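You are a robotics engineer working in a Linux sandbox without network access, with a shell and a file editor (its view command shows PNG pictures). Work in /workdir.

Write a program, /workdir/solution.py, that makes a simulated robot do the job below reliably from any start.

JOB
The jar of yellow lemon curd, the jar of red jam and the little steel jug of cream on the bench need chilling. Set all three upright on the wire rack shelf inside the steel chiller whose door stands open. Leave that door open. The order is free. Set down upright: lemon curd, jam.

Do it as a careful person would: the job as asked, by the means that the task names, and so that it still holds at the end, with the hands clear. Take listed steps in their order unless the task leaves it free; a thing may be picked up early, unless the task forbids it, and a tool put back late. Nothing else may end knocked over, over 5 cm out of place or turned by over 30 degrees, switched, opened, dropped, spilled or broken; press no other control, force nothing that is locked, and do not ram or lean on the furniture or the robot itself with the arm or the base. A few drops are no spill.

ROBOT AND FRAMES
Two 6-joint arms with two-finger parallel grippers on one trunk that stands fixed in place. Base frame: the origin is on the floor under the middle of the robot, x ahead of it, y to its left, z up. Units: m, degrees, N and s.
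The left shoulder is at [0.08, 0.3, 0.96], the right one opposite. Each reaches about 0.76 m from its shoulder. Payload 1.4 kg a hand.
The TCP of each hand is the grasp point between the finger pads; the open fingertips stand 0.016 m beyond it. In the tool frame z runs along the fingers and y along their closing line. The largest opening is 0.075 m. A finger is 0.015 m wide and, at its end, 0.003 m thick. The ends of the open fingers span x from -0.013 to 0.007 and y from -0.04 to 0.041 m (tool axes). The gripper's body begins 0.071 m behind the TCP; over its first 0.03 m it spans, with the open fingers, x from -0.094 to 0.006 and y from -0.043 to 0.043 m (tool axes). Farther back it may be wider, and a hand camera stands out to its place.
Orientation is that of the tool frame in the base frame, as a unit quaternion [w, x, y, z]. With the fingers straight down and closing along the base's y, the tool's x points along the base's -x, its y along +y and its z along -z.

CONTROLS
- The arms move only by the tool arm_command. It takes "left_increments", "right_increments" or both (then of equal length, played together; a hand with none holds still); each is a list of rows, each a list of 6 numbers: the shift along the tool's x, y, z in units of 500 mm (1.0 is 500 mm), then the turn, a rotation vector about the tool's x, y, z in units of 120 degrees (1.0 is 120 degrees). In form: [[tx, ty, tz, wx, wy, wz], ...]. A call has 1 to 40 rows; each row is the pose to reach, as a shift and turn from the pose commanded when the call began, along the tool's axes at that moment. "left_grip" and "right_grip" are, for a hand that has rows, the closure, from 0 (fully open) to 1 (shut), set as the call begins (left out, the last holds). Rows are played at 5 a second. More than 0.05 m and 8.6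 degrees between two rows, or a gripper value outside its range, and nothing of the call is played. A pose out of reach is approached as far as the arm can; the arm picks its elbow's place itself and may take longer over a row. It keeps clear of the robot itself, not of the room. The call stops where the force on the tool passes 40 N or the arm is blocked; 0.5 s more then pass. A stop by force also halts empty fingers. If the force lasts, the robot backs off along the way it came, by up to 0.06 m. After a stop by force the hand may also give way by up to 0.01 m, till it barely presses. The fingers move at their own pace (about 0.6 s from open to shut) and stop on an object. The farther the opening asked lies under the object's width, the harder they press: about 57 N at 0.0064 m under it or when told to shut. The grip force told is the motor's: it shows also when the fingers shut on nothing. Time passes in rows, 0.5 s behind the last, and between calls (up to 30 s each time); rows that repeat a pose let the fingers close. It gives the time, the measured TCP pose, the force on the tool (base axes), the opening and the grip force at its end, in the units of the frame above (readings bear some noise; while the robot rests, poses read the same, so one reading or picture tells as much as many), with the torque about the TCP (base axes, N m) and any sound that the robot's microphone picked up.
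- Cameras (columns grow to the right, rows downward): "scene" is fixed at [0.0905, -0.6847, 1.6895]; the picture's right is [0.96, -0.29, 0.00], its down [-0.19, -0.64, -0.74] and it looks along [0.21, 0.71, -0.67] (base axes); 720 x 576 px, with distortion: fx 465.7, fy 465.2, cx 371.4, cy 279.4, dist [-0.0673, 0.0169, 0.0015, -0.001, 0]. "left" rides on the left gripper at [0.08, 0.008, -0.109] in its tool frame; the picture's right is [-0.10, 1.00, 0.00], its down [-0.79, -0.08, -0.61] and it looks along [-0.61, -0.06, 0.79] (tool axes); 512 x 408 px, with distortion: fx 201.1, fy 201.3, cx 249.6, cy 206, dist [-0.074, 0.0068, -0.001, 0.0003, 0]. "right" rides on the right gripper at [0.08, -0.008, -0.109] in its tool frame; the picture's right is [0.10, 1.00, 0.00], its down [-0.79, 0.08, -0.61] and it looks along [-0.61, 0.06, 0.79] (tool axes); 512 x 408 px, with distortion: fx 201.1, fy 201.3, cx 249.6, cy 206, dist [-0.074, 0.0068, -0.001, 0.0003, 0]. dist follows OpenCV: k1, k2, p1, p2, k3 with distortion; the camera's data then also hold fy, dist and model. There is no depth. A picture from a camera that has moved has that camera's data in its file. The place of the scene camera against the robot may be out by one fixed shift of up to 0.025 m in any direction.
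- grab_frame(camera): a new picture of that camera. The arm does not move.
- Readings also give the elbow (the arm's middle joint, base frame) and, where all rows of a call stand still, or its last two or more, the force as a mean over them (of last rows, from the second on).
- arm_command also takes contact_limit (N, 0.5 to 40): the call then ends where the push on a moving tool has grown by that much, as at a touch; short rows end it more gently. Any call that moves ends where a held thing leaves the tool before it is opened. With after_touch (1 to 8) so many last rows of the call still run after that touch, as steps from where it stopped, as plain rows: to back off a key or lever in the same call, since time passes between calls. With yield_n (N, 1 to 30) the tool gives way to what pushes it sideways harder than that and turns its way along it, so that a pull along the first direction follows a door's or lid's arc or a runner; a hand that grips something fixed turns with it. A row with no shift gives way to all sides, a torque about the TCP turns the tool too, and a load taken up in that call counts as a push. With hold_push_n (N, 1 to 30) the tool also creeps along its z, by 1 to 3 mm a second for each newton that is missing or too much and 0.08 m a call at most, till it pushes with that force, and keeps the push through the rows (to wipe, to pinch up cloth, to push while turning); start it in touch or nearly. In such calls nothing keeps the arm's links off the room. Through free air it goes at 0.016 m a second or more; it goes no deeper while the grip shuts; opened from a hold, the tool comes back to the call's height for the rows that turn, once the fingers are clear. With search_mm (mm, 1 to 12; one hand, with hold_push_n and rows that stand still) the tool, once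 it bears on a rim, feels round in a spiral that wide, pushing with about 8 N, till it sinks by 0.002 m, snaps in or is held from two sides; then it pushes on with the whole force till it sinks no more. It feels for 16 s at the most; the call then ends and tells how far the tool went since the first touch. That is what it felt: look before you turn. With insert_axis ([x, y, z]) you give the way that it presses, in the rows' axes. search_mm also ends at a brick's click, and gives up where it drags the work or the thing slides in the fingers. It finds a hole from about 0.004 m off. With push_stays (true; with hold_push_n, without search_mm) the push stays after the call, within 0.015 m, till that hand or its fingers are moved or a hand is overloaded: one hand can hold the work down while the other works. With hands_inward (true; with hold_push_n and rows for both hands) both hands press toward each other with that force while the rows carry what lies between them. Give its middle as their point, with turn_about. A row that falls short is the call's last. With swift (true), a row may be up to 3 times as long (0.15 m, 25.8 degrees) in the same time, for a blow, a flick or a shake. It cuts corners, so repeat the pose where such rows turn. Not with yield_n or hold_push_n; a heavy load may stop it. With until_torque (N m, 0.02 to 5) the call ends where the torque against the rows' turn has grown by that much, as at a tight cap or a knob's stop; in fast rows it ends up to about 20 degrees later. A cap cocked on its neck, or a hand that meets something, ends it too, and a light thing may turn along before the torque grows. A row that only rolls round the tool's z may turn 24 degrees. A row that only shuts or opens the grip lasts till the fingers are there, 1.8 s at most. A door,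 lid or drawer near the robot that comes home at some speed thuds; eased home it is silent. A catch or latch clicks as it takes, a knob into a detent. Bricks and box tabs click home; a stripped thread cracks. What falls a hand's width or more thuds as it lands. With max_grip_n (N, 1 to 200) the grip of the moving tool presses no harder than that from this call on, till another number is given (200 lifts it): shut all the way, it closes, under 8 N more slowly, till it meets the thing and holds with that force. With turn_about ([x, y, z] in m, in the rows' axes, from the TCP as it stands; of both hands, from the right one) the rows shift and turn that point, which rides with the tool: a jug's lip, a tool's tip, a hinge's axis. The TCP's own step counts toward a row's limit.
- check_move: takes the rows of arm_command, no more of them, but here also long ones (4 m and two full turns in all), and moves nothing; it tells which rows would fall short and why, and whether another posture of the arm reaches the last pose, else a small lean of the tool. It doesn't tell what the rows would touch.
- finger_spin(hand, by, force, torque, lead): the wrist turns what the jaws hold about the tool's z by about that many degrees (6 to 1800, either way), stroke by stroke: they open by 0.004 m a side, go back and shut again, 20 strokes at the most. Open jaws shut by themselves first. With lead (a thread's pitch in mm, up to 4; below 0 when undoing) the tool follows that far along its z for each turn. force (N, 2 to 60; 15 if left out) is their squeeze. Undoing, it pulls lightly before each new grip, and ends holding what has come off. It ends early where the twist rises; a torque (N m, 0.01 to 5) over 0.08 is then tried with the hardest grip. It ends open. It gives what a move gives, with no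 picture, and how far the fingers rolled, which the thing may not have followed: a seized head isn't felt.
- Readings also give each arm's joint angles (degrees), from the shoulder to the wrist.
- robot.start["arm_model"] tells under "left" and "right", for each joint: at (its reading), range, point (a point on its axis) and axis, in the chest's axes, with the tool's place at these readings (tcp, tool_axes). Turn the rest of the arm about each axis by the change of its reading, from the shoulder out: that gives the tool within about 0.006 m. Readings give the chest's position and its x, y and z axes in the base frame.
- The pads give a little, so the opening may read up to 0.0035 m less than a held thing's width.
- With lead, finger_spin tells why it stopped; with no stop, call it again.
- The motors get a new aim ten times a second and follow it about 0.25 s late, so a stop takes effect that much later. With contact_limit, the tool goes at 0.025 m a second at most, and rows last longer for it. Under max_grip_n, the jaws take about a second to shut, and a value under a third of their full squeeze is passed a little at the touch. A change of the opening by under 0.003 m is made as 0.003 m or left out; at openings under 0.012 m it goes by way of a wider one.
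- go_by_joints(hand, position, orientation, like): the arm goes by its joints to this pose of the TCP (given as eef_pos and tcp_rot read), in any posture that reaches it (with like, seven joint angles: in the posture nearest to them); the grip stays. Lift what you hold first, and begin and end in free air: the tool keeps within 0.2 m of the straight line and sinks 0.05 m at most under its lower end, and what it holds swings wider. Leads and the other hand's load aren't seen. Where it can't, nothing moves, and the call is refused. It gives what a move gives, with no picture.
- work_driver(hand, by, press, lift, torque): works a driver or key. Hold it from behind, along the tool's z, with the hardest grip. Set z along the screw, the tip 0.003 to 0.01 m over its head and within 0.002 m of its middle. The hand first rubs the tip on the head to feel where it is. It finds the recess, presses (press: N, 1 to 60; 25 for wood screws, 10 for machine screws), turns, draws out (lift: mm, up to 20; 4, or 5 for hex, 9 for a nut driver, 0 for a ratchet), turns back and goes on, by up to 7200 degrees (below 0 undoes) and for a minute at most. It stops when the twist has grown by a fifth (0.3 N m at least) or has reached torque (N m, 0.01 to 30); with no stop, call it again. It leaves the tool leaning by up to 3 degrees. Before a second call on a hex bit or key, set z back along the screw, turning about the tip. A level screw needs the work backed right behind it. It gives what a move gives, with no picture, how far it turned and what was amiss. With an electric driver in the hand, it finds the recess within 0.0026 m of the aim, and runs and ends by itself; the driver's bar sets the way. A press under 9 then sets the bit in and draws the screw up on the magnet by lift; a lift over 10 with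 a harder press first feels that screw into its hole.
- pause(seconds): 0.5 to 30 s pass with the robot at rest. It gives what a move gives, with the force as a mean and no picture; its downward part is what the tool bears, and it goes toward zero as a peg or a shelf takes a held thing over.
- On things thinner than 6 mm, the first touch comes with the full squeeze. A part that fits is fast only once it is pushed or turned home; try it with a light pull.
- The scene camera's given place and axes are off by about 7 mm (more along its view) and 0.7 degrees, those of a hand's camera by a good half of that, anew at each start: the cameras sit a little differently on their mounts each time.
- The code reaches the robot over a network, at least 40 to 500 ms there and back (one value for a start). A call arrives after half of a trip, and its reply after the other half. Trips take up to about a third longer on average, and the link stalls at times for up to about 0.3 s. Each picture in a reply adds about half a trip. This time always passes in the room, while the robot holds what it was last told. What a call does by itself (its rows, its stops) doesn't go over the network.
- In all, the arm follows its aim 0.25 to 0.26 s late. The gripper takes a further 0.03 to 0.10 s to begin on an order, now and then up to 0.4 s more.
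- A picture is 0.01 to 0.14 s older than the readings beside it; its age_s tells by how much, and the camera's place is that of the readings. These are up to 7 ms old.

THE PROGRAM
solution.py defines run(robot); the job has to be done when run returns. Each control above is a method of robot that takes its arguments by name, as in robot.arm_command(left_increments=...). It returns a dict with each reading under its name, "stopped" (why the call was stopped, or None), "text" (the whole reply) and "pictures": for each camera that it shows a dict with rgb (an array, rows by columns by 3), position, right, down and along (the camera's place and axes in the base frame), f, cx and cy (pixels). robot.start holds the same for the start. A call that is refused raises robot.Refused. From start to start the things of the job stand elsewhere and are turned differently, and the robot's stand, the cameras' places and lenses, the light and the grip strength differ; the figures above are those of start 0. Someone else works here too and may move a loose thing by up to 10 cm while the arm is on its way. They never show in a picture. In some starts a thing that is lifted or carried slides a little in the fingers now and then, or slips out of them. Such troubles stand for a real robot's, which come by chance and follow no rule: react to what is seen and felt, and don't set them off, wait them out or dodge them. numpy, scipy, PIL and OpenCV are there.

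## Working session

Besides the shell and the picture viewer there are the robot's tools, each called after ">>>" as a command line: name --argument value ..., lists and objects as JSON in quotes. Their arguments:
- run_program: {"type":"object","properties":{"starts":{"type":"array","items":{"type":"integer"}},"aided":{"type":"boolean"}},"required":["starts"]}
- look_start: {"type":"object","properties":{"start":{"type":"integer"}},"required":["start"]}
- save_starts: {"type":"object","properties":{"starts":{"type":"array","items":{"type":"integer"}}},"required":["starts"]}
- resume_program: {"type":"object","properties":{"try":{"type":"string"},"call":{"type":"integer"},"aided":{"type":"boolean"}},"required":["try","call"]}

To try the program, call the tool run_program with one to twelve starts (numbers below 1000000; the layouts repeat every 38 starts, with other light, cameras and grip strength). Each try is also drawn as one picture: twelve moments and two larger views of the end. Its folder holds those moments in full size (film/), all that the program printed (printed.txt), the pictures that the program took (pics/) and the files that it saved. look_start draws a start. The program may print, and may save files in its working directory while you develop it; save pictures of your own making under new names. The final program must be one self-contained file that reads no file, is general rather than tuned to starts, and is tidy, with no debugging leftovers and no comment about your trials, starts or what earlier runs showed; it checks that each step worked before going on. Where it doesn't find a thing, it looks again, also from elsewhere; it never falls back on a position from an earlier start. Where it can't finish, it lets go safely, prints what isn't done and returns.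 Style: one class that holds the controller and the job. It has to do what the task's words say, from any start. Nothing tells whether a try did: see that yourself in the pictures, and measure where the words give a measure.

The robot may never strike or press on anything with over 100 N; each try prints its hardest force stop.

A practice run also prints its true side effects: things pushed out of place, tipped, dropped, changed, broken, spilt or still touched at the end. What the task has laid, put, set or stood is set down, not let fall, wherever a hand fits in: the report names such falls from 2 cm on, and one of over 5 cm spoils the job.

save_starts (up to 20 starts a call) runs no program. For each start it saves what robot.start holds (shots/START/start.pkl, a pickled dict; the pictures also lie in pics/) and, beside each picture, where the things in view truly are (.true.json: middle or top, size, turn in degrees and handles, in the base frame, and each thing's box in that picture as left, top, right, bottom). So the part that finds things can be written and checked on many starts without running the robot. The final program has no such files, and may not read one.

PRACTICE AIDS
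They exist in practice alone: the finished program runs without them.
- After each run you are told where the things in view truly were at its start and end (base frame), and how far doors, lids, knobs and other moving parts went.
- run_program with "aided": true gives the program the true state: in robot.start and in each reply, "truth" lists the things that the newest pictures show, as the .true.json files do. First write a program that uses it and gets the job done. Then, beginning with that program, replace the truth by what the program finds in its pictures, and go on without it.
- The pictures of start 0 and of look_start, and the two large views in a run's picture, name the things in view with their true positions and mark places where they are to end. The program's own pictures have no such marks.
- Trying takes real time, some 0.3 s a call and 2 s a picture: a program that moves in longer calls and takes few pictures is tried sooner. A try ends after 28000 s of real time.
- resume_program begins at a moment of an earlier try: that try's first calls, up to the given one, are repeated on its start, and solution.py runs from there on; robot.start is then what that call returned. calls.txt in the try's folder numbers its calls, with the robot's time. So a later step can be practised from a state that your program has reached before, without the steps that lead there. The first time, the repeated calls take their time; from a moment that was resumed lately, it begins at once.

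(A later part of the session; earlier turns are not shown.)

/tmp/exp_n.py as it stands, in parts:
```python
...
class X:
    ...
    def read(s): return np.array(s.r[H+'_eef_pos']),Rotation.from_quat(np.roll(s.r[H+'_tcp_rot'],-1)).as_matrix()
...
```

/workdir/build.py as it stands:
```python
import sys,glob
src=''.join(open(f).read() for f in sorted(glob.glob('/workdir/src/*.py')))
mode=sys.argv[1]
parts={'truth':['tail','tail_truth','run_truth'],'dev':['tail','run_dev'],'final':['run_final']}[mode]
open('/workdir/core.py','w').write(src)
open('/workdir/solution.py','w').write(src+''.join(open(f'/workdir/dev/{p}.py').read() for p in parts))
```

```bash
cd /workdir && cat src/d_job.py | sed -n 1,420p
```

```text
class ChillerJob:
    """The controller of both arms, and the job. A step that has not worked raises a RuntimeError."""

    def __init__(self, robot):
        self.robot, self.state = robot, robot.start
        self.rng = np.random.default_rng(0)
        self.axes, self.origin = np.eye(3), np.zeros(3)
        self.aim = {hand: self.reading(hand) for hand in SIDE}
        self.bias = {hand: (np.zeros(3), np.eye(3)) for hand in SIDE}
        self.things = [SimpleNamespace(name=name, shape=shape, foot=None, handle=0.0, votes=0.0, on_rack=False,
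                                       brought=False, seen=False, tries=0) for name, shape in SHAPES.items()]
        self.mount, self.rest = {hand: self.calibrate(hand) for hand in SIDE}, {}
        self.scene = self.clear_to = self.held = self.way_out = None
        self.busy, self.hold, self.finished = "left", BY_LID, False

    # Where the hands are.

    def reading(self, hand):
        """The tool's place and axes in the base frame, as the motors tell them."""
        axes = Rotation.from_quat(np.roll(self.state[hand + "_tcp_rot"], -1)).as_matrix()
        return np.array(self.state[hand + "_eef_pos"]), axes

    def tool(self, hand):
        """The tool's place and axes in the room, put right by what its camera last saw."""
        (position, axes), (shift, twist) = self.reading(hand), self.bias[hand]
        return (position - self.origin) @ self.axes + shift, self.axes.T @ axes @ twist

    def pose(self, hand):
        position, axes = self.tool(hand)
        return np.r_[position, Rotation.from_matrix(axes @ LEVEL_TOOL.T).as_euler("ZXY", degrees=True)[[0, 2, 1]]]

    def as_read(self, hand, poses):
        """What the readings are when the tool truly has these poses."""
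        shift, twist = self.bias[hand]
        return (poses[..., :3] - shift) @ self.axes.T + self.origin, self.axes @ tool_axes(poses) @ twist.T

    def opening(self, hand):
        return self.state[hand + "_gripper_width"]

    # Room to move.

    def body(self, hand, poses, load=None, opening=FULL_OPENING):
        """The arm's slack to its limits, and balls in the room that cover arm, hand and load."""
        slack, centres, radii = arm_posture(hand, *self.as_read(hand, poses))
        balls = hand_balls(hand, self.hold.width if load else opening)
        parts = [(centres - self.origin) @ self.axes + self.bias[hand][0],
                 poses[:, None, :3] + balls[:, :3] @ tool_axes(poses).transpose(0, 2, 1)]
        radii = np.r_[radii, balls[:, 3]]
        if load:
            balls = load_balls(load.shape)
            parts.append(foot_under(self.hold, poses)[:, None] + balls[:, :3])
            radii = np.r_[radii, balls[:, 3]]
        return slack, np.concatenate(parts, 1), radii

    def obstacles(self, without=None, wary=False):
        """Boxes and posts to keep off. The bench counts as laden where it isn't known to be clear, or all over."""
        laden = [[[BENCH_EDGE, -2.0, BENCH], [0.0, 0.2, 1.02]]] if wary or self.clear_to is None else []
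        if self.clear_to is not None:
            laden += [[[BENCH_EDGE, -2.0, BENCH], [0.0, self.clear_to, 0.937]],
                      [[BENCH_EDGE, -2.0, BENCH], [0.1, self.clear_to - 0.25, 1.04]]]
        posts = [(*thing.foot[:2], 0.042, thing.foot[2] + thing.shape.height)
                 for thing in self.things if thing.foot is not None and thing is not without]
        return np.concatenate([FURNITURE, laden]), posts

    def gaps(self, hand, poses, obstacles, load=None, opening=FULL_OPENING):
        """For each pose, the room left to the joints, the arm, the camera, the gripper and the load."""
        slack, centres, radii = self.body(hand, poses.reshape(-1, 6), load, opening)
        in_base = centres @ self.axes.T + self.origin
        gap = np.minimum(box_distance(centres, obstacles[0]), post_distance(centres, obstacles[1]))
        gap = np.minimum(gap, post_distance(in_base, MAST))
        gap[:, 3:] = np.minimum(gap[:, 3:], box_distance(in_base[:, 3:], PLATE))
        gap[:, 8:] = np.minimum(gap[:, 8:], post_distance(in_base[:, 8:], SHOULDERS))
        other = OTHER[hand]  # if it is at work, it will be parked before this arm moves
        _, theirs, sizes = self.body(other, (self.rest[other] if other == self.busy else self.pose(other))[None])
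        for centre, size in zip(theirs[0, ::3], sizes[::3]):
            gap[:, ::2] = np.minimum(gap[:, ::2], np.linalg.norm(centres[:, ::2] - centre, axis=-1) - size - 0.03)
        parts = np.minimum.reduceat(gap - radii, [0, 12, 16, 46] if load else [0, 12, 16], axis=1)
        return np.c_[slack, parts].reshape(*poses.shape[:-1], -1)

    def lane_risk(self, hand, hold, poses, obstacles, lane):
        """A cost for each pose that grows steeply as its lane of (back, up) steps runs out of room."""
        steps = [backed_off(poses, back) + up * RISE for back, up in lane]
        gaps = np.min([self.gaps(hand, step, obstacles, opening=hold.opening) for step in steps], 0)
        return (np.maximum(1 - gaps / 0.035, 0) ** 4).sum(-1) + UNSAFE * (gaps.min(-1) < 0)

    def route(self, hand, goal, wary=False):
        """Poses that lead to the goal with room to spare. A load stays upright, low and over the bench."""
        ends, obstacles = np.array([self.pose(hand), goal]), self.obstacles(self.held, wary)
        margin, freedom, low, high = 0.045, np.array([1, 1, 1, 300, 300, 0]), -np.inf, np.inf
        plain = np.linspace(*ends, 5)[None, 1:-1]
        if self.held:
            margin, freedom = 0.03, np.array([0.6, 1, 1, 300, 0, 0])
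            low, high = ends.min(0) - [0.02, 0.05, 0, 0, 0, 0], ends.max(0) + [0.08, 0.05, 0, 0, 0, 0]
            low[3], high[3], high[2] = -80, 80, max(high[2], low[2] + 0.15)
            plain = np.linspace(*ends, 4)[None, 1:]
            plain[..., 2] = low[2]
        wanted = np.minimum(self.gaps(hand, ends, obstacles, self.held).min(0), 0.025)

        def judge(vias, count):
            """The cost of each route, and the room that it leaves at the least."""
            nodes = np.insert(vias, [0, vias.shape[1]], ends, axis=1)
            share = np.linspace(0, 1, count)[:, None]
            poses = nodes[:, :-1, None] * (1 - share) + nodes[:, 1:, None] * share
            gaps = self.gaps(hand, poses, obstacles, self.held)
            toll = 1 + 30 * tightness(gaps, margin)
            if self.held:
                toll += 200 * (poses[..., 2] - low[2]).clip(0, 0.04) + 600 * (MID_BENCH - poses[..., 0]).clip(0)
            cost = (path_length(np.diff(nodes, axis=1)) * toll.mean(-1)).sum(1)
            return cost + 150 * (wanted - gaps).max((1, 2, 3)).clip(0), gaps.min((1, 2))

        found = plain
        for reach in (0.1, 0.15, 0.2, 0.1, 0.15, 0.25):
            best = plain
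            for spread in reach * np.repeat([1, 0.7, 0.5, 0.3, 0.2, 0.1], 3):
                noise = self.rng.normal(size=(40, 3, 6)) * self.rng.random((40, 3, 1)) ** 2
                noise += self.rng.normal(size=(40, 1, 6)) * self.rng.random((40, 3, 6)) ** 2
                vias = np.r_[best, np.clip(best + spread * freedom * noise, low, high)]
                best = vias[[np.argmin(judge(vias, 7)[0])]]
            found = np.r_[found, best]
            cost, least = judge(found, 20)
            if all(least[np.argmin(cost)] > wanted - 0.004):
                break
        if all(least[np.argmin(cost)] > np.minimum(wanted - 0.004, 0.006)):
            return [*found[np.argmin(cost)], goal]
        if wary:
            return self.route(hand, goal)
        raise RuntimeError(f"there is no free way for the {hand} arm")

    # Moving.

    def lead(self, hand):
        """How far the command lies ahead of the reading, in the tool's axes: the soft joints sag and stick."""
        (position, axes), (aim, aim_axes) = self.reading(hand), self.aim[hand]
        return (aim - position) @ axes, axes.T @ aim_axes

    def play_rows(self, hand, positions, axes):
        aim, aim_axes = self.aim[hand]
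        turns = Rotation.from_matrix(aim_axes.T @ axes).as_rotvec(degrees=True)
        nodes = np.r_[np.zeros((1, 6)), np.c_[(positions - aim) @ aim_axes, turns]]
        rows = subdivide(nodes, 0.035) / ([0.5] * 3 + [120] * 3)
        return self.robot.arm_command(**{hand + "_increments": rows.tolist()})

    def step_by_joints(self, hand, positions, axes):
        """A short step with a jar: its weight bends the wrist so far that rows would end as blocked."""
        orientation = np.roll(Rotation.from_matrix(axes[-1]).as_quat(), 1)
        try:
            return self.robot.go_by_joints(hand=hand, position=positions[-1].tolist(), orientation=orientation.tolist(),
                                           like=list(self.state[hand + "_joint angles"]))
        except self.robot.Refused:
            return self.play_rows(hand, positions, axes)

    def send(self, hand, poses, lead):
        """Goes through these poses in one call, commanding each with the given lead."""
        positions, axes = ahead(self.as_read(hand, poses), lead)
        play = self.step_by_joints if self.held and self.hold is BY_LID else self.play_rows
        self.state = play(hand, positions, axes)
        self.aim[hand] = positions[-1], axes[-1]
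        stopped, short = self.state["stopped"], "out of reach" in self.state["text"]
        if stopped or short:
            self.aim[hand] = ahead(self.reading(hand), lead)
        if self.held and (abs(self.opening(hand) - self.hold.width) > 0.012 or "left the tool" in str(stopped)):
            thing, self.held = self.held, None
            if stopped:
                self.aim[hand] = self.reading(hand)
            raise RuntimeError(f"the {thing.name} slipped out of the fingers")
        if stopped:
            raise RuntimeError(f"the {hand} arm was {stopped}")
        if short and path_length(self.pose(hand) - poses[-1]) > 0.03:
            raise RuntimeError(f"the {hand} arm can't go any farther this way")

    def follow(self, hand, nodes, step=0.025, rows=5):
        """Goes through the nodes, and after every few rows takes out the error that the readings show."""
        last = self.pose(hand)
        path = subdivide([last, *nodes], step)
        for part in np.array_split(path, -(-len(path) // rows)):
            fading = np.linspace(1, 0, len(part) + 1)[1:, None]
            self.send(hand, part + (self.pose(hand) - last) * fading, self.lead(hand))
            last = part[-1]
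            if np.linalg.norm(self.lead(hand)[0]) > (0.11 if self.held else 0.045):
                raise RuntimeError(f"something is in the way of the {hand} arm")

    def settle(self, hand, goal, tolerance=0.003, tries=6):
        """Corrects until the tool is at the goal; along the fingers' closing line it is twice as strict."""
        for _ in range(tries):
            error = self.pose(hand) - goal
            sideways = error[:3] @ tool_axes(goal)[:, 1]
            if max(np.abs(error[:3]).max(), 2 * abs(sideways), np.abs(error[3:]).max() / 400) < tolerance:
                return
            self.follow(hand, [goal], 0.01, 3)

    def creep(self, hand, goal):
        self.follow(hand, [goal], 0.006, 3)
        self.settle(hand, goal)

    def travel(self, hand, goal, wary=False):
        self.follow(hand, self.route(hand, goal, wary), 0.012 if self.held else 0.025, 4)
        self.settle(hand, goal, 0.008)

    def step_clear(self, hand):
        """Makes the small move that gives the empty hand and its arm the most room."""
        steps = self.rng.uniform([-0.08, -0.04, -0.03, -15, -25, 0], [0.03, 0.04, 0.06, 15, 5, 0], (800, 6))
        poses = self.pose(hand) + np.linspace(0.15, 1, 5)[:, None, None] * steps
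        cost = tightness(self.gaps(hand, poses, self.obstacles(wary=True)), 0.035) ** 2
        self.follow(hand, [poses[-1, np.argmin(cost.mean(0) + 0.1 * path_length(steps))]], 0.012, 3)

    def park(self, hand):
        self.travel(hand, self.rest[hand], wary=True)

    def set_fingers(self, hand, opening):
        order = {hand + "_increments": [[0.0] * 6] * 5, hand + "_grip": 1 - opening / FULL_OPENING}
        self.state = self.robot.arm_command(max_grip_n=self.hold.squeeze, **order)
        if self.state["stopped"]:
            self.aim[hand] = self.reading(hand)

    # Looking.

    def calibrate(self, hand):
        """Where the camera truly sits on the hand, found from the open fingers in its first picture."""
        picture = self.state["pictures"][hand]
        (position, axes), (tcp, tool) = camera_pose(picture), self.reading(hand)
        view = make_view(picture, (position - tcp) @ tool, tool.T @ axes)
        change, match, _ = register(view, np.zeros(3), np.full(6, 0.003), self.rng, FINGER_EDGES)
        return view.position + change[:3] * (match > 0.2), view.axes

    def picture(self, camera):
        return self.robot.grab_frame(camera=camera)["pictures"][camera]

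    def mask_arm(self, view, hand):
        _, centres, radii = self.body(hand, self.pose(hand)[None])
        mask_balls(view, centres[0], radii)

    def look(self, hand, spread=(0.005, 0.02)):
        """A view of the hand's camera, fitted to the furniture; the fit also corrects the hand's pose."""
        tool = tcp, axes = self.tool(hand)
        view = make_view(self.picture(hand), *ahead(tool, self.mount[hand]))
        mask_own_hand(view, tcp, axes, self.opening(hand))
        self.mask_arm(view, OTHER[hand])
        bare = placed_at(view, view.position, view.axes)
        for thing in self.things:
            if thing.foot is not None:
                hide(bare, thing.shape, foot_under(self.hold, self.pose(hand)) if thing is self.held else thing.foot)
        change, match, count = register(bare, tcp, np.repeat(spread, 3), self.rng)
        if match < 0.5:  # the play in the wrist may have gone over to its other side
            wide = register(bare, tcp, np.repeat((0.01, 0.045), 3), self.rng)
            change, match, count = wide if wide[1] > match + 0.04 else (change, match, count)
        view.fitted = match > (0.3 if count > 60 else 0.45)
        if view.fitted:
            shift, twist = self.bias[hand]
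            self.bias[hand] = shift + change[:3], twist @ Rotation.from_rotvec(change[3:] @ axes).as_matrix()
            view = moved(view, change, tcp)
        return add_features(view)

    def look_from_above(self):
        view = make_view(self.picture("scene"), self.scene.position, self.scene.axes)
        for hand in SIDE:
            self.mask_arm(view, hand)
        view.fitted = True
        return add_features(view)

    def find_room(self):
        """Finds the chiller. Should an arm hide it, both hands are drawn in a little and it is looked for again."""
        found = find_chiller(self.robot.start["pictures"]["scene"], self.rng)
        for _ in range(3):
            if found is None:
                for hand in SIDE:
                    self.follow(hand, [self.pose(hand) - [0.01, 0, 0, 0, 12, 0]], 0.015)
                found = find_chiller(self.picture("scene"), self.rng)
        if found is None:
            raise RuntimeError("the chiller is not in sight")
        self.axes, self.origin, self.scene = found

    def locate(self, views, thing):
        """Looks for the thing about its last place, or else everywhere. A thing that is hidden keeps its place."""
        if thing.foot is not None:
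            level = RACK if thing.on_rack else BENCH
            feet, scores = search(views, thing.name, level, thing.foot[1] - 0.13, thing.foot[1] + 0.13)
            near = np.linalg.norm((feet - thing.foot)[:, :2], axis=1) < 0.015
            here = scores[near].max(initial=-1)
            if here > max(scores.max() - 0.08, 0.06):
                thing.foot, thing.seen = feet[near][np.argmax(scores[near])], True
                return
            if here > -0.05 and scores.max() < SURE:
                return
        found = [search(views, thing.name, BENCH, -0.8, 0.2)]
        if thing.brought:
            found.append(search(views, thing.name, RACK, -0.2, 0.2))
        feet, scores = map(np.concatenate, zip(*found))
        thing.seen, thing.votes = scores.max() > SURE, 0.0
        if thing.seen:
            thing.foot = feet[np.argmax(scores)]
            thing.on_rack = thing.foot[2] == RACK
        elif not thing.on_rack:  # a place on the rack stays taken
            thing.foot = None

    def survey(self, spread=(0.005, 0.02)):
        """Finds all things anew with all three cameras."""
        views = [view for view in [self.look(hand, spread) for hand in SIDE] if view.fitted] + [self.look_from_above()]
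        for thing in self.things:
            self.locate(views, thing)
            if thing.foot is None:
                continue
            if not thing.on_rack:
                self.clear_to = min(thing.foot[1] - 0.05, self.clear_to or 0.0)
            for view in views:
                if thing.shape is JAR:
                    hide(view, JAR, thing.foot)
                else:
                    self.find_handle(view, thing, sharpen(view, JUG, thing.foot, JUG.doubt))

    def find_handle(self, view, thing, foot):
        thing.votes = thing.votes + handle_votes(view, foot)
        thing.handle = HANDLE_TURNS[np.argmax(thing.votes)]

    def look_closely(self, hand, thing):
        """Measures the place of the thing in front of the hand. Gives False if it doesn't stand there any more."""
        view = self.look(hand, (0.002, 0.008))
        feet, scores = search([view], thing.name, BENCH, thing.foot[1] - 0.11, thing.foot[1] + 0.11)
        here = scores[np.linalg.norm((feet - thing.foot)[:, :2], axis=1) < 0.013].max(initial=-1)
        if here < max(scores.max() - 0.08, -0.05):
            return False
        thing.foot = sharpen(view, thing.shape, thing.foot, thing.shape.doubt)
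        if thing.shape is JUG:
            self.find_handle(view, thing, thing.foot)
        return True

    def measure_sag(self, hand):
        """How much lower the held thing hangs than it would if it had been taken perfectly and hadn't slid."""
        view, shape, grip = self.look(hand), self.held.shape, self.held.grip
        view = placed_at(view, *ahead((grip[:3] + UP, tool_axes(grip)), self.mount[hand]))
        foot = foot_under(self.hold, grip) + UP
        return foot[2] - sharpen(view, shape, foot - 0.004 * UP, (0.006, 0.002, 0.012), shape.steady_from)[2]

    def choose_rest(self, hand):
        """A pose near the shoulder, with room all round, from which the camera overlooks the bench."""
        shoulder = (np.array([0.06, 0.3 * SIDE[hand], 0.0]) - self.origin) @ self.axes
        facing = np.degrees(np.arctan2(-0.25 - shoulder[1], -0.05 - shoulder[0]))
        spans = np.arange(-60, 61, 6.0), np.arange(0.18, 0.37, 0.03), [1.08, 1.11, 1.14, 1.17]
        swing, reach, height = lattice(*spans).reshape(-1, 3).T
        way = np.radians(swing)
        places = np.stack([shoulder[0] + reach * np.cos(way), shoulder[1] + reach * np.sin(way), height], -1)
        poses = make_poses(places, np.degrees(np.arctan2(-0.25 - places[:, 1], 0.25 - places[:, 0])), 38.0)
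        room = np.minimum(self.gaps(hand, poses, self.obstacles()).min(-1), 0.05)
        return poses[np.argmax(room - 0.05 * reach - 0.05 * height - 2e-4 * np.abs(swing - 0.3 * facing))]

    def choose_outlook(self, hand, point, heading):
        """The least risky pose, clear of all that may stand on the bench, in which the fingers point at this spot."""
        spans = [0.1, 0.13, 0.16, 0.2], [-30, -15, 0, 15, 30], [5, 15, 25, 35, 45, 60]
        distance, swing, pitch = lattice(*spans).reshape(-1, 3).T
        poses = make_poses(point, heading + swing, pitch)
        poses[:, :3] -= distance[:, None] * tool_axes(poses)[:, :, 2]
        risk = tightness(self.gaps(hand, poses, self.obstacles(wary=True)), 0.035)
        risk += distance + np.abs(swing) / 300 + np.abs(pitch - 28) / 300
        return risk.min(), poses[np.argmin(risk)]

    def look_around(self):
        """Looks from close by at the rack and along the bench, a stretch at a time, until no thing is missing."""
        spots = [(0.0, thing.foot[1] / 2, RACK + 0.1) for thing in self.things if thing.on_rack and not thing.seen]
        for spot in np.array(spots + [(-0.05, y, BENCH + 0.06) for y in (-0.25, 0.0, -0.5, 0.12, -0.7)]):
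            if all(thing.seen for thing in self.things):
                break
            outlooks = {hand: self.choose_outlook(hand, spot, self.rest[hand][3]) for hand in SIDE}
            hand = min(SIDE, key=lambda hand: outlooks[hand][0])
            if outlooks[hand][0] < 0.8:
                self.employ(hand)
                self.travel(hand, outlooks[hand][1], wary=True)
                self.survey()

    # Planning.

    def bench_options(self, hand, thing, hold, feet, pitches):
        """Grips on the thing, were it at these feet, by foot, heading and pitch, and their risks."""
        poses = grip_poses(hold, feet[:, None, None], HEADINGS[:, None], np.array(pitches, float))
        risks = self.lane_risk(hand, hold, poses, self.obstacles(thing), BENCH_LANE)
        return poses, risks + (HEADINGS[:, None] / 400) ** 2

    def best_grip(self, hand, thing, hold, pitches):
        poses, risk = self.bench_options(hand, thing, hold, thing.foot[None], pitches)
        risk += handle_risk(hold, thing.handle - HEADINGS[:, None])
        best = np.unravel_index(np.argmin(risk), risk.shape)
        return risk[best] + 0.05 * (hand != self.busy), poses[best]

    def best_entry(self, hand, hold, slot, slots):
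        """The least risky pose for setting a thing in this slot, even with jars in all the others."""
        posts = [(*other[:2], 0.042, RACK + JAR.height) for other in slots if other is not slot]
        poses = grip_poses(hold, slot, np.arange(-48.0, 49.0, 3.0), hold.rack_pitch)
        risk = self.lane_risk(hand, hold, poses, (FURNITURE, posts), RACK_LANE) + (poses[:, 3] / 150) ** 2
        return risk.min(), poses[np.argmin(risk)]

    def relays(self, thing, entries):
        """Ways to set the thing elsewhere on the bench, from where a hand can take it to its slot."""
        feet = lattice([-0.08, -0.06], np.arange(0.08, self.clear_to + 0.05, -0.04), [BENCH]).reshape(-1, 3)
        feet = feet[post_distance(feet + 0.05 * UP, self.obstacles(thing)[1]) > 0.06]
        if len(feet) == 0:
            return
        hold = thing.shape.hold
        onward = np.min([self.bench_options(hand, thing, hold, feet, hold.pitches[:2])[1].min(-1) + entries[hand][0]
                         for hand in SIDE], 0)
        onward += 0.2 * np.abs(feet - thing.foot)[:, 1:2]
        for hand in SIDE:
            poses, risks = self.bench_options(hand, thing, hold, feet, hold.pitches)
            for index, pitch in enumerate(hold.pitches):
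                risk, grip = self.best_grip(hand, thing, hold, [pitch])
                spin = HEADINGS[:, None] - grip[3]
                total = risk + risks[:, :, index, None] + onward[:, None, :] + (spin / 500) ** 2
                total += handle_risk(hold, thing.handle + spin - HEADINGS)
                foot, heading, _ = np.unravel_index(np.argmin(total), total.shape)
                yield SimpleNamespace(thing=thing, risk=total.min() + 0.25, hand=hand, hold=hold, grip=grip,
                                      target=poses[foot, heading, index])

    def draws(self, thing, entries):
        """Ways to draw the thing a stroke toward the bench's edge, if it stands far back and nothing is in the way."""
        hold, end = thing.shape.draw, thing.foot + [-STROKE, 0, 0.03]
        if end[0] > MID_BENCH + 0.01 and post_distance(end, self.obstacles(thing)[1]) > thing.shape.radius:
            for hand in SIDE:
                poses, risks = self.bench_options(hand, thing, hold, thing.foot[None], hold.pitches)
                risks += 0.6 + min(entry[0] for entry in entries.values()) + UNSAFE * (np.abs(poses[..., 3]) > 20)
                grip = poses.reshape(-1, 6)[np.argmin(risks)]
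                yield SimpleNamespace(thing=thing, risk=risks.min(), hand=hand, hold=hold, grip=grip, target=None)
```

```bash
cd /workdir && sed -n 420,650p src/d_job.py; cat dev/run_final.py
```

```text
                yield SimpleNamespace(thing=thing, risk=risks.min(), hand=hand, hold=hold, grip=grip, target=None)

    def share_rack(self):
        """The places on the rack that are taken, and as many free ones as are still needed."""
        taken = [thing.foot for thing in self.things if thing.on_rack]
        free = []
        for y in sorted(np.arange(-0.15, 0.151, 0.005), key=lambda y: np.abs(y - SLOT_SIDES).min()):
            slot = np.array([SLOT_DEPTH, y, RACK])
            if len(taken + free) < len(self.things) and all(np.linalg.norm(slot - foot) > 0.1 for foot in taken + free):
                free.append(slot)
        return taken, free

    def plan(self, first=None):
        """Shares the free slots out among the waiting things, and gives the move for the first, or else the easiest."""
        things, (taken, slots) = self.waiting(), self.share_rack()
        if not slots:
            raise RuntimeError("there is no room left on the rack")
        moves = {}
        for thing in things:
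            hold = thing.shape.hold
            grips = {hand: self.best_grip(hand, thing, hold, hold.pitches[:2]) for hand in SIDE}
            for index, slot in enumerate(slots):
                entries = {hand: self.best_entry(hand, hold, slot, slots + taken) for hand in SIDE}
                hand = min(SIDE, key=lambda hand: grips[hand][0] + entries[hand][0])
                moves[thing.name, index] = SimpleNamespace(
                    thing=thing, risk=grips[hand][0] + entries[hand][0], hand=hand, hold=hold, grip=grips[hand][1],
                    target=entries[hand][1], entries=entries, least=min(entry[0] for entry in entries.values()))

        def effort(share):
            return sum(min(move.risk, move.least + 0.45) + 0.05 * abs(move.target[1] - move.grip[1]) for move in share)

        def turn_of(move):
            low, high = sorted([move.grip[1], move.target[1]])
            in_the_way = sum(low < thing.foot[1] < high for thing in things if thing is not move.thing)
            crowding = self.lane_risk(move.hand, move.hold, move.target[None], self.obstacles(move.thing), RACK_LANE)[0]
            return move.thing is not first, move.risk - move.least + crowding + 0.1 * (in_the_way + move.thing.tries)

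        orders = permutations(range(len(slots)), min(len(slots), len(things)))
        shares = [[moves[thing.name, index] for thing, index in zip(things, order)] for order in orders]
        move = min(min(shares, key=effort), key=turn_of)
        if move.risk > move.least + 0.3:
            others = *self.relays(move.thing, move.entries), *self.draws(move.thing, move.entries)
            move = min([move, *others], key=lambda move: move.risk)
        return move

    # The job.

    def employ(self, hand):
        """Gets the other arm out of the way."""
        if self.busy == OTHER[hand]:
            self.park(self.busy)
        self.busy = hand

    def approach(self, hand, thing, grip):
        """Slides the fingers round the thing, or over it, looking before each step, and gives the grip anew."""
        hold, start = self.hold, backed_off(grip, 0.085) + max(self.hold.hover, 0.01) * RISE
        self.travel(hand, start)
        self.set_fingers(hand, hold.opening)
        for distance in (0.058, 0.036, hold.short):
            if not self.look_closely(hand, thing):
                raise RuntimeError(f"the {thing.name} is no longer where it was")
            if handle_risk(hold, thing.handle - grip[3]) > 1.5:
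                raise RuntimeError("the jug's handle is in the way")
            grip, self.way_out = grip_poses(hold, thing.foot, grip[3], grip[4]), start
            self.creep(hand, backed_off(grip, distance - hold.short) + hold.hover * RISE)
        return grip

    def draw_out(self, hand, thing, grip):
        """Presses the shut fingers on the thing's top and draws it straight back, by so little that it can't swerve."""
        grip, hold = self.approach(hand, thing, grip), self.hold
        end, lead = grip - STROKE * np.r_[turn("z", grip[3])[:, 0], 0, 0, 0], self.lead(hand)
        above, pressed = hold.hover * RISE, hold.press * np.array([0, 0, -1, 0, 150, 0])  # the wrist gives way, too
        self.way_out = backed_off(end, 0.06) + above
        path, behind = subdivide([grip + above, grip + pressed, end + pressed, end + above], 0.005), np.zeros(6)
        for part in np.array_split(path, len(path) // 2):
            self.send(hand, part + behind, lead)
            behind[:2] = np.clip(behind + part[-1] - self.pose(hand), -0.03, 0.03)[:2]
        thing.foot, thing.seen, thing.votes = foot_under(hold, end), False, 0.0
        self.withdraw(hand)

    def pick(self, hand, thing, grip):
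        """Takes the thing, lifts it just clear, and brings it away from the cabinets and the bench's edge."""
        grip, hold = self.approach(hand, thing, grip), self.hold
        thing.free_lead = self.lead(hand)
        self.set_fingers(hand, 0.0)
        if hold is BY_LID and self.opening(hand) > hold.width + 0.002:  # on the shoulder, under the lid
            grip = grip + (self.opening(hand) - hold.width + 0.004) * RISE
            self.set_fingers(hand, hold.opening)
            self.creep(hand, grip)
            self.set_fingers(hand, 0.0)
        if abs(self.opening(hand) - hold.width) > hold.slack:
            raise RuntimeError(f"the fingers did not close properly on the {thing.name}")
        self.held, self.way_out, thing.grip = thing, None, grip
        self.settle(hand, grip + 0.015 * RISE, 0.005, 10)
        inward = np.clip(thing.foot[0], -0.1, -0.05) - thing.foot[0]
        self.follow(hand, [grip + [inward, 0, 0.025, 0, 0, 0]], 0.007, 3)

    def put(self, hand, target):
        """Carries the held thing to the target, sets it down there and draws the hand back."""
        thing, on_rack = self.held, target[2] > RACK
        front = backed_off(target, 0.135 / np.cos(np.radians(target[3]))) if on_rack else target + 0.02 * RISE
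        self.travel(hand, front + 0.016 * RISE)
        sag = np.clip(self.measure_sag(hand), -0.004, 0.02)
        clear = min(sag + 0.014, 0.026) * RISE
        self.settle(hand, front + clear)
        self.way_out = front + clear if on_rack else backed_off(target, 0.085) + 0.01 * RISE
        thing.brought |= on_rack
        self.creep(hand, target + clear)
        thing.foot, thing.on_rack, thing.seen, thing.votes = foot_under(self.hold, target), on_rack, False, 0.0
        thing.handle += target[3] - thing.grip[3]
        self.set_down(hand, target + sag * RISE)
        self.withdraw(hand)

    def set_down(self, hand, target):
        """Lowers the held thing, hands its weight over to what it stands on, and opens the fingers."""
        below = target - 0.004 * RISE
        self.follow(hand, [below], 0.004, 2)
        loaded, free = self.lead(hand), self.held.free_lead
        unbend = Rotation.from_matrix(loaded[1].T @ free[1]).as_rotvec()
        for share in (0.33, 0.67, 1.0):
            twist = loaded[1] @ Rotation.from_rotvec(share * unbend).as_matrix()
            self.send(hand, below[None], (loaded[0] + share * (free[0] - loaded[0]), twist))
        self.held = None
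        self.send(hand, np.r_[below[:2], self.pose(hand)[2], below[3:]][None], free)
        self.set_fingers(hand, self.hold.opening)

    def withdraw(self, hand):
        """Draws the hand straight back, out of the chiller or off the thing that stands between its fingers."""
        if self.way_out is not None:
            pose = self.pose(hand) * [1, 1, 1, 1, 1, 0]
            distance = min(np.linalg.norm((pose - self.way_out)[:3]), 0.045)
            self.follow(hand, [backed_off(pose, distance) + 0.004 * RISE], 0.005, 2)
            self.follow(hand, [self.way_out], 0.012, 2)
            self.way_out = None
        if not self.held and self.opening(hand) < FULL_OPENING - 0.003:
            self.set_fingers(hand, FULL_OPENING)

    def recover(self):
        """After a step that failed: puts back what is held, frees the hand, and looks at everything again."""
        hand = self.busy
        if not self.held:
            self.set_fingers(hand, self.hold.opening)
            self.send(hand, self.pose(hand)[None], (np.zeros(3), np.eye(3)))
        self.withdraw(hand)
        if self.held:
            self.put(hand, self.held.grip)
        self.step_clear(hand)
        self.survey()

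    def shift(self):
        """Has a close look at the thing that is next and, if the plan still holds then, moves it."""
        move = self.plan()
        thing, hand, planned = move.thing, move.hand, move.thing.foot
        thing.tries += 1
        self.employ(hand)
        outlook = self.choose_outlook(hand, thing.foot + 0.6 * thing.shape.height * UP, move.grip[3])[1]
        self.travel(hand, outlook, wary=True)
        self.survey()
        if not self.waiting() or thing.foot is None or np.linalg.norm(thing.foot - planned) > 0.04:
            return
        move = self.plan(thing)
        if move.risk > UNSAFE:
            move.thing.tries += 3
            raise RuntimeError(f"the fingers have no room to take the {move.thing.name}")
        if move.hand == hand and move.thing is thing:
            self.hold = move.hold
            if move.hold is thing.shape.draw:
                self.draw_out(hand, thing, move.grip)
            else:
                self.pick(hand, thing, move.grip)
                self.put(hand, move.target)
            self.survey()
            if not thing.seen:
                raise RuntimeError(f"the {thing.name} is not seen where it was set down")

    def waiting(self):
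        on_bench = [thing for thing in self.things if thing.foot is not None and not thing.on_rack]
        return [thing for thing in on_bench if thing.tries < MOST_TRIES]

    def get_ready(self):
        self.find_room()
        for hand in SIDE:
            self.rest[hand] = self.choose_rest(hand)
            self.step_clear(hand)
            self.park(hand)
        self.survey((0.01, 0.045))

    def advance(self):
        """Moves one more thing or, if none is left on the bench, gets the hands clear and checks the whole."""
        self.look_around()
        if self.waiting():
            self.shift()
        else:
            self.park(self.busy)
            self.survey()
            self.finished = not self.waiting()

    def let_go(self):
        """Sets a thing that is still held down where it is, and gets the hand clear."""
        hand, pose = self.busy, self.pose(self.busy)
        if self.held:
            pose[2] = (RACK if pose[2] > RACK and pose[0] > 0.03 else BENCH) + self.hold.height
            self.way_out, self.held.seen = backed_off(pose, 0.085) + 0.01 * RISE, False
            self.set_down(hand, pose)
        self.set_fingers(hand, self.hold.opening)
        self.withdraw(hand)
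        self.park(hand)

    def attempt(self, step, times=1):
        """Whether the step has worked within so many tries."""
        for _ in range(times):
            try:
                step()
                return True
            except (RuntimeError, self.robot.Refused) as trouble:
                print(f"Trouble: {trouble}.")
        return False

    def work(self):
        if self.attempt(self.get_ready, 3):
            for _ in range(MOST_ROUNDS):
                if self.finished or not (self.attempt(self.advance) or self.attempt(self.recover, 3)):
                    break
            if not self.finished:
                self.attempt(self.let_go, 3)
        for thing in self.things:
            if not (thing.on_rack and thing.seen):
                print(f"Not done: the {thing.name} has not been seen to stand on the rack.")


def run(robot):
    ChillerJob(robot).work()
```

```bash
cd /workdir && cat src/c_things.py; python build.py final; awk 'length>120' solution.py | wc -l; wc -l solution.py
```

```text
# Finding the chiller and the things.

BINS = 12
SURE = 0.15
HANDLE_TURNS = np.arange(0.0, 360.0, 6.0)


def ramp(value, low, high):
    return np.clip((value - low) / (high - low), 0, 1)


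def add_features(view):
    """Adds to the view its edges by direction, sharp and widened, and its maps of colours."""
    y, x = np.mgrid[-5:6, -5:6]
    answers = []
    for angle in np.arange(BINS) * np.pi / BINS:
        along, across = x * np.cos(angle) + y * np.sin(angle), y * np.cos(angle) - x * np.sin(angle)
        kernel = across * np.exp(-0.5 * (across / 0.8) ** 2 - 0.5 * (along / 1.8) ** 2)
        slopes = cv2.filter2D(view.shade, -1, 2 * kernel / np.abs(kernel).sum())
        answers.append(np.sqrt((slopes ** 2).mean(2)))
    answers = np.array(answers)
    answers = np.maximum(answers - 1.3 * np.roll(answers, BINS // 2, 0) - 0.012, 0)
    view.sharp = np.sqrt(answers / (answers + 0.25))
    wide = [cv2.GaussianBlur(cv2.dilate(layer, np.ones((3, 3))), (0, 0), 0.8) for layer in answers / (answers + 0.05)]
    view.wide = np.array([layer - cv2.blur(layer, (21, 21)) for layer in wide])
    red, green, blue = view.shade.transpose(2, 0, 1)
    ruddy, warm = red - green, green - blue
    ruddy, warm = ruddy - np.median(ruddy), warm - np.median(warm)
    view.gold = ramp(warm, 0.15, 0.4) * ramp(ruddy, 0.0, 0.08) * ramp(ruddy, 0.55, 0.4)
    view.red = ramp(ruddy, 0.25, 0.5) * ramp(warm, 0.3, 0.1)
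    view.green = ramp(ruddy, -0.25, -0.5)
    view.yellow = ramp(warm, 0.3, 0.6) * ramp(ruddy, 0.2, 0.1)
    return view


def edge_answer(view, layers, points, tangents, order=0):
    """How strongly the picture shows edges of these directions at these points."""
    pixels = project(view, points)
    heading = project(view, points + 1e-3 * tangents) - pixels
    bins = np.rint(np.arctan2(heading[..., 1], heading[..., 0]) / np.pi * BINS) % BINS
    return map_coordinates(layers, [bins, pixels[..., 1], pixels[..., 0]], order=order) * lookup(view.free, pixels)


def find_chiller(picture, rng):
    """The axes and origin of the room in the base frame and the picture's view in the room, or None."""
    position, axes = camera_pose(picture)
    view = add_features(make_view(picture, position, axes))
    edges = EDGES[EDGES[:, 6] == STEP]
    guesses = []
    for colour, switch in SWITCHES.items():
        _, _, stats, centres = cv2.connectedComponentsWithStats((getattr(view, colour) > 0.9).astype(np.uint8))
        for area, pixel in zip(stats[1:, 4], centres[1:]):
            way = ray(view, pixel)
            for drop in np.arange(-0.03, 0.031, 0.01):
                distance = (switch[2] + drop - position[2]) / way[2]
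                if not (distance > 0.1 and 1e-4 < area * (distance / view.focal[0]) ** 2 < 1.2e-3):
                    continue
                for spin in turn("z", np.arange(-90, 90, 2.0)[:, None]):
                    guess = placed_at(view, switch - spin @ (distance * way), spin @ axes)
                    if guess.position[0] < 0.15:
                        guesses.append((edge_answer(guess, view.wide, edges[:, :3], edges[:, 3:6]).sum(), guess))
    fits = []
    for _, guess in sorted(guesses, key=lambda pair: -pair[0])[:4]:
        change, match, count = register(guess, SWITCHES["green"], np.array([0.015] * 3 + [0.012, 0.012, 0.025]), rng)
        if match > 0.25:
            fits.append((match * count, moved(guess, change, SWITCHES["green"])))
    if not fits:
        return None
    view = max(fits, key=lambda pair: pair[0])[1]
    spin = axes @ view.axes.T
    room = turn("z", np.degrees(np.arctan2(spin[1, 0] - spin[0, 1], spin[0, 0] + spin[1, 1])))
    return room, (position - room @ view.position) * [1, 1, 0], view


def around(view, feet, radius, height, angle):
    """Points on upright circles about the feet, at angles from the side that faces the camera."""
    to_camera = view.position - feet
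    angle = np.arctan2(to_camera[:, 1], to_camera[:, 0])[:, None] + angle
    outward = np.stack([np.cos(angle), np.sin(angle), 0 * angle], -1)
    return feet[:, None] + np.reshape(radius, (-1, 1)) * outward + np.reshape(height, (-1, 1)) * UP, outward


def outline(view, shape, feet):
    """Points and directions of the edges that an upright thing shows if it stands at these feet."""
    distance = np.linalg.norm((view.position - feet)[:, :2], axis=1, keepdims=True)
    points, tangents = [], []
    for r0, z0, r1, z1, count in shape.walls:
        radius = np.linspace(r0, r1, count)
        for side in (-1, 1):
            grazing = side * np.arccos(np.minimum(radius / distance, 1))
            wall, outward = around(view, feet, radius, np.linspace(z0, z1, count), grazing)
            points.append(wall)
            tangents.append(UP + outward * (r1 - r0) / (z1 - z0))
    for radius, height, is_top, count in shape.rims:
        angle = np.linspace(-1.25, 1.25, count)
        if is_top and view.position[2] > feet[:, 2].mean() + height + 0.01:
            angle = np.r_[angle, angle + np.pi]
        rim, outward = around(view, feet, radius, height, angle)
        points.append(rim)
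        tangents.append(np.cross(UP, outward))
    return np.concatenate(points, 1), np.concatenate(tangents, 1)


def likeness(view, name, feet):
    """For each foot, how much the view speaks for the named thing standing there (or, below 0, against it)."""
    shape = SHAPES[name]
    points, tangents = outline(view, shape, feet)
    seen = np.repeat(in_sight(view, points[:, ::2]), 2, 1)
    score = (edge_answer(view, view.wide, points, tangents) * seen).mean(1)
    height, angle = lattice(np.linspace(0.01, 0.055, 5), np.linspace(-0.9, 0.9, 5)).reshape(-1, 2).T
    body, outward = around(view, feet, shape.radius - 0.003, height, angle)
    if shape is JUG:  # bright steel shows upright streaks, and nothing across them
        upright = edge_answer(view, view.sharp, body, UP).mean(1)
        across = edge_answer(view, view.sharp, body, np.cross(UP, outward)).mean(1)
        return score + (0.45 * upright - 0.3 * across - 0.22) * seen.mean(1)
    lid = around(view, feet, 0.0325, 0.103 + height / 6, angle)[0]
    filling = view.red if name == "jam" else np.maximum(view.yellow, view.green)
    colour = np.sqrt(lookup(view.gold, project(view, lid)).mean(1) * lookup(filling, project(view, body)).mean(1))
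    return score + (0.6 * colour - 0.36) * seen.mean(1)


def search(views, name, level, low, high):
    """The feet on this level, between two values of y, where the thing has room, and what the views say of each."""
    depths = np.arange(-0.12, 0.1, 0.003) if level == BENCH else np.arange(0.025, 0.2, 0.003)
    feet = lattice(depths, np.arange(low, high, 0.003), [level])[:, :, 0]
    roomy = box_distance(feet + 0.045 * UP, FURNITURE) > SHAPES[name].radius - 0.01
    parts, total = np.array_split(feet[roomy], roomy.sum() // 3000 + 1), 0
    for view in views:
        score = np.full(roomy.shape, -1.0)
        score[roomy] = np.concatenate([likeness(view, name, part) for part in parts])
        total = total + 0.4 * score + 0.6 * maximum_filter(score, 5)
    return feet[roomy], total[roomy]


def sharpen(view, shape, foot, reach, lowest=0.0):
    """The foot near this one whose outline, from the lowest height on, lies best on the view's edges."""
    toward = (foot - view.position) * [1, 1, 0] / np.linalg.norm((foot - view.position)[:2])
    axes = np.array([toward, np.cross(UP, toward), UP]) * np.reshape(reach, (3, 1))
    best = np.zeros(3)
    for layers, size in ((view.wide, 1.0), (view.sharp, 0.35), (view.sharp, 0.1)):
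        steps = best + lattice(*[np.linspace(-size, size, 11)] * 3).reshape(-1, 3)
        points, tangents = outline(view, shape, foot + steps @ axes)
        middle = points[len(points) // 2]
        used = in_sight(view, middle) & (middle[:, 2] > foot[2] + best @ axes[:, 2] + lowest - 1e-3)
        score = edge_answer(view, layers, points[:, used], tangents[:, used], 1).sum(1) / max(used.sum(), 25)
        best = steps[np.argmax(score - 0.03 * (steps ** 2).sum(1))]
    return foot + best @ axes


def handle_votes(view, foot):
    """For each of HANDLE_TURNS, how much the view speaks for the jug's handle pointing that way."""
    outward = turn("z", HANDLE_TURNS[:, None])[:, None, :, 0]
    bends = foot + HANDLE[:, :1] * outward + HANDLE[:, 1:] * UP
    tangents = np.repeat(np.diff(bends, axis=1), 2, 1)
    points = np.repeat(bends[:, :-1], 2, 1) + np.tile([[0.25], [0.75]], (len(HANDLE) - 1, 1)) * tangents
    to_camera = (view.position - points) / np.linalg.norm(view.position - points, axis=-1, keepdims=True)
    sight = points + np.arange(0, 0.08, 0.008)[:, None, None, None] * to_camera
    behind = post_distance(sight, [(*foot[:2], 0.025, foot[2] + JUG.height)]).min(0) < 0
    answer = edge_answer(view, view.wide, points, tangents * 100) - 0.1
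    return (answer * (in_sight(view, points) & ~behind)).mean(1)


def hide(view, shape, foot):
    """Masks a thing in the view."""
    ring = around(view, foot[None], 1.0, 0.0, np.arange(12) * np.pi / 6)[1][0]
    levels = [(radius, z) for r0, z0, r1, z1, _ in shape.walls for radius, z in ((r0, z0), (r1, z1))]
    mask(view, np.concatenate([foot + radius * ring + z * UP for radius, z in levels + [(shape.radius, 0)]]), 1)
0
1226 solution.py
```

```bash
cd /workdir && python build.py dev && python -c "import ast;ast.parse(open('solution.py').read())"
```

```text
(no output)
```

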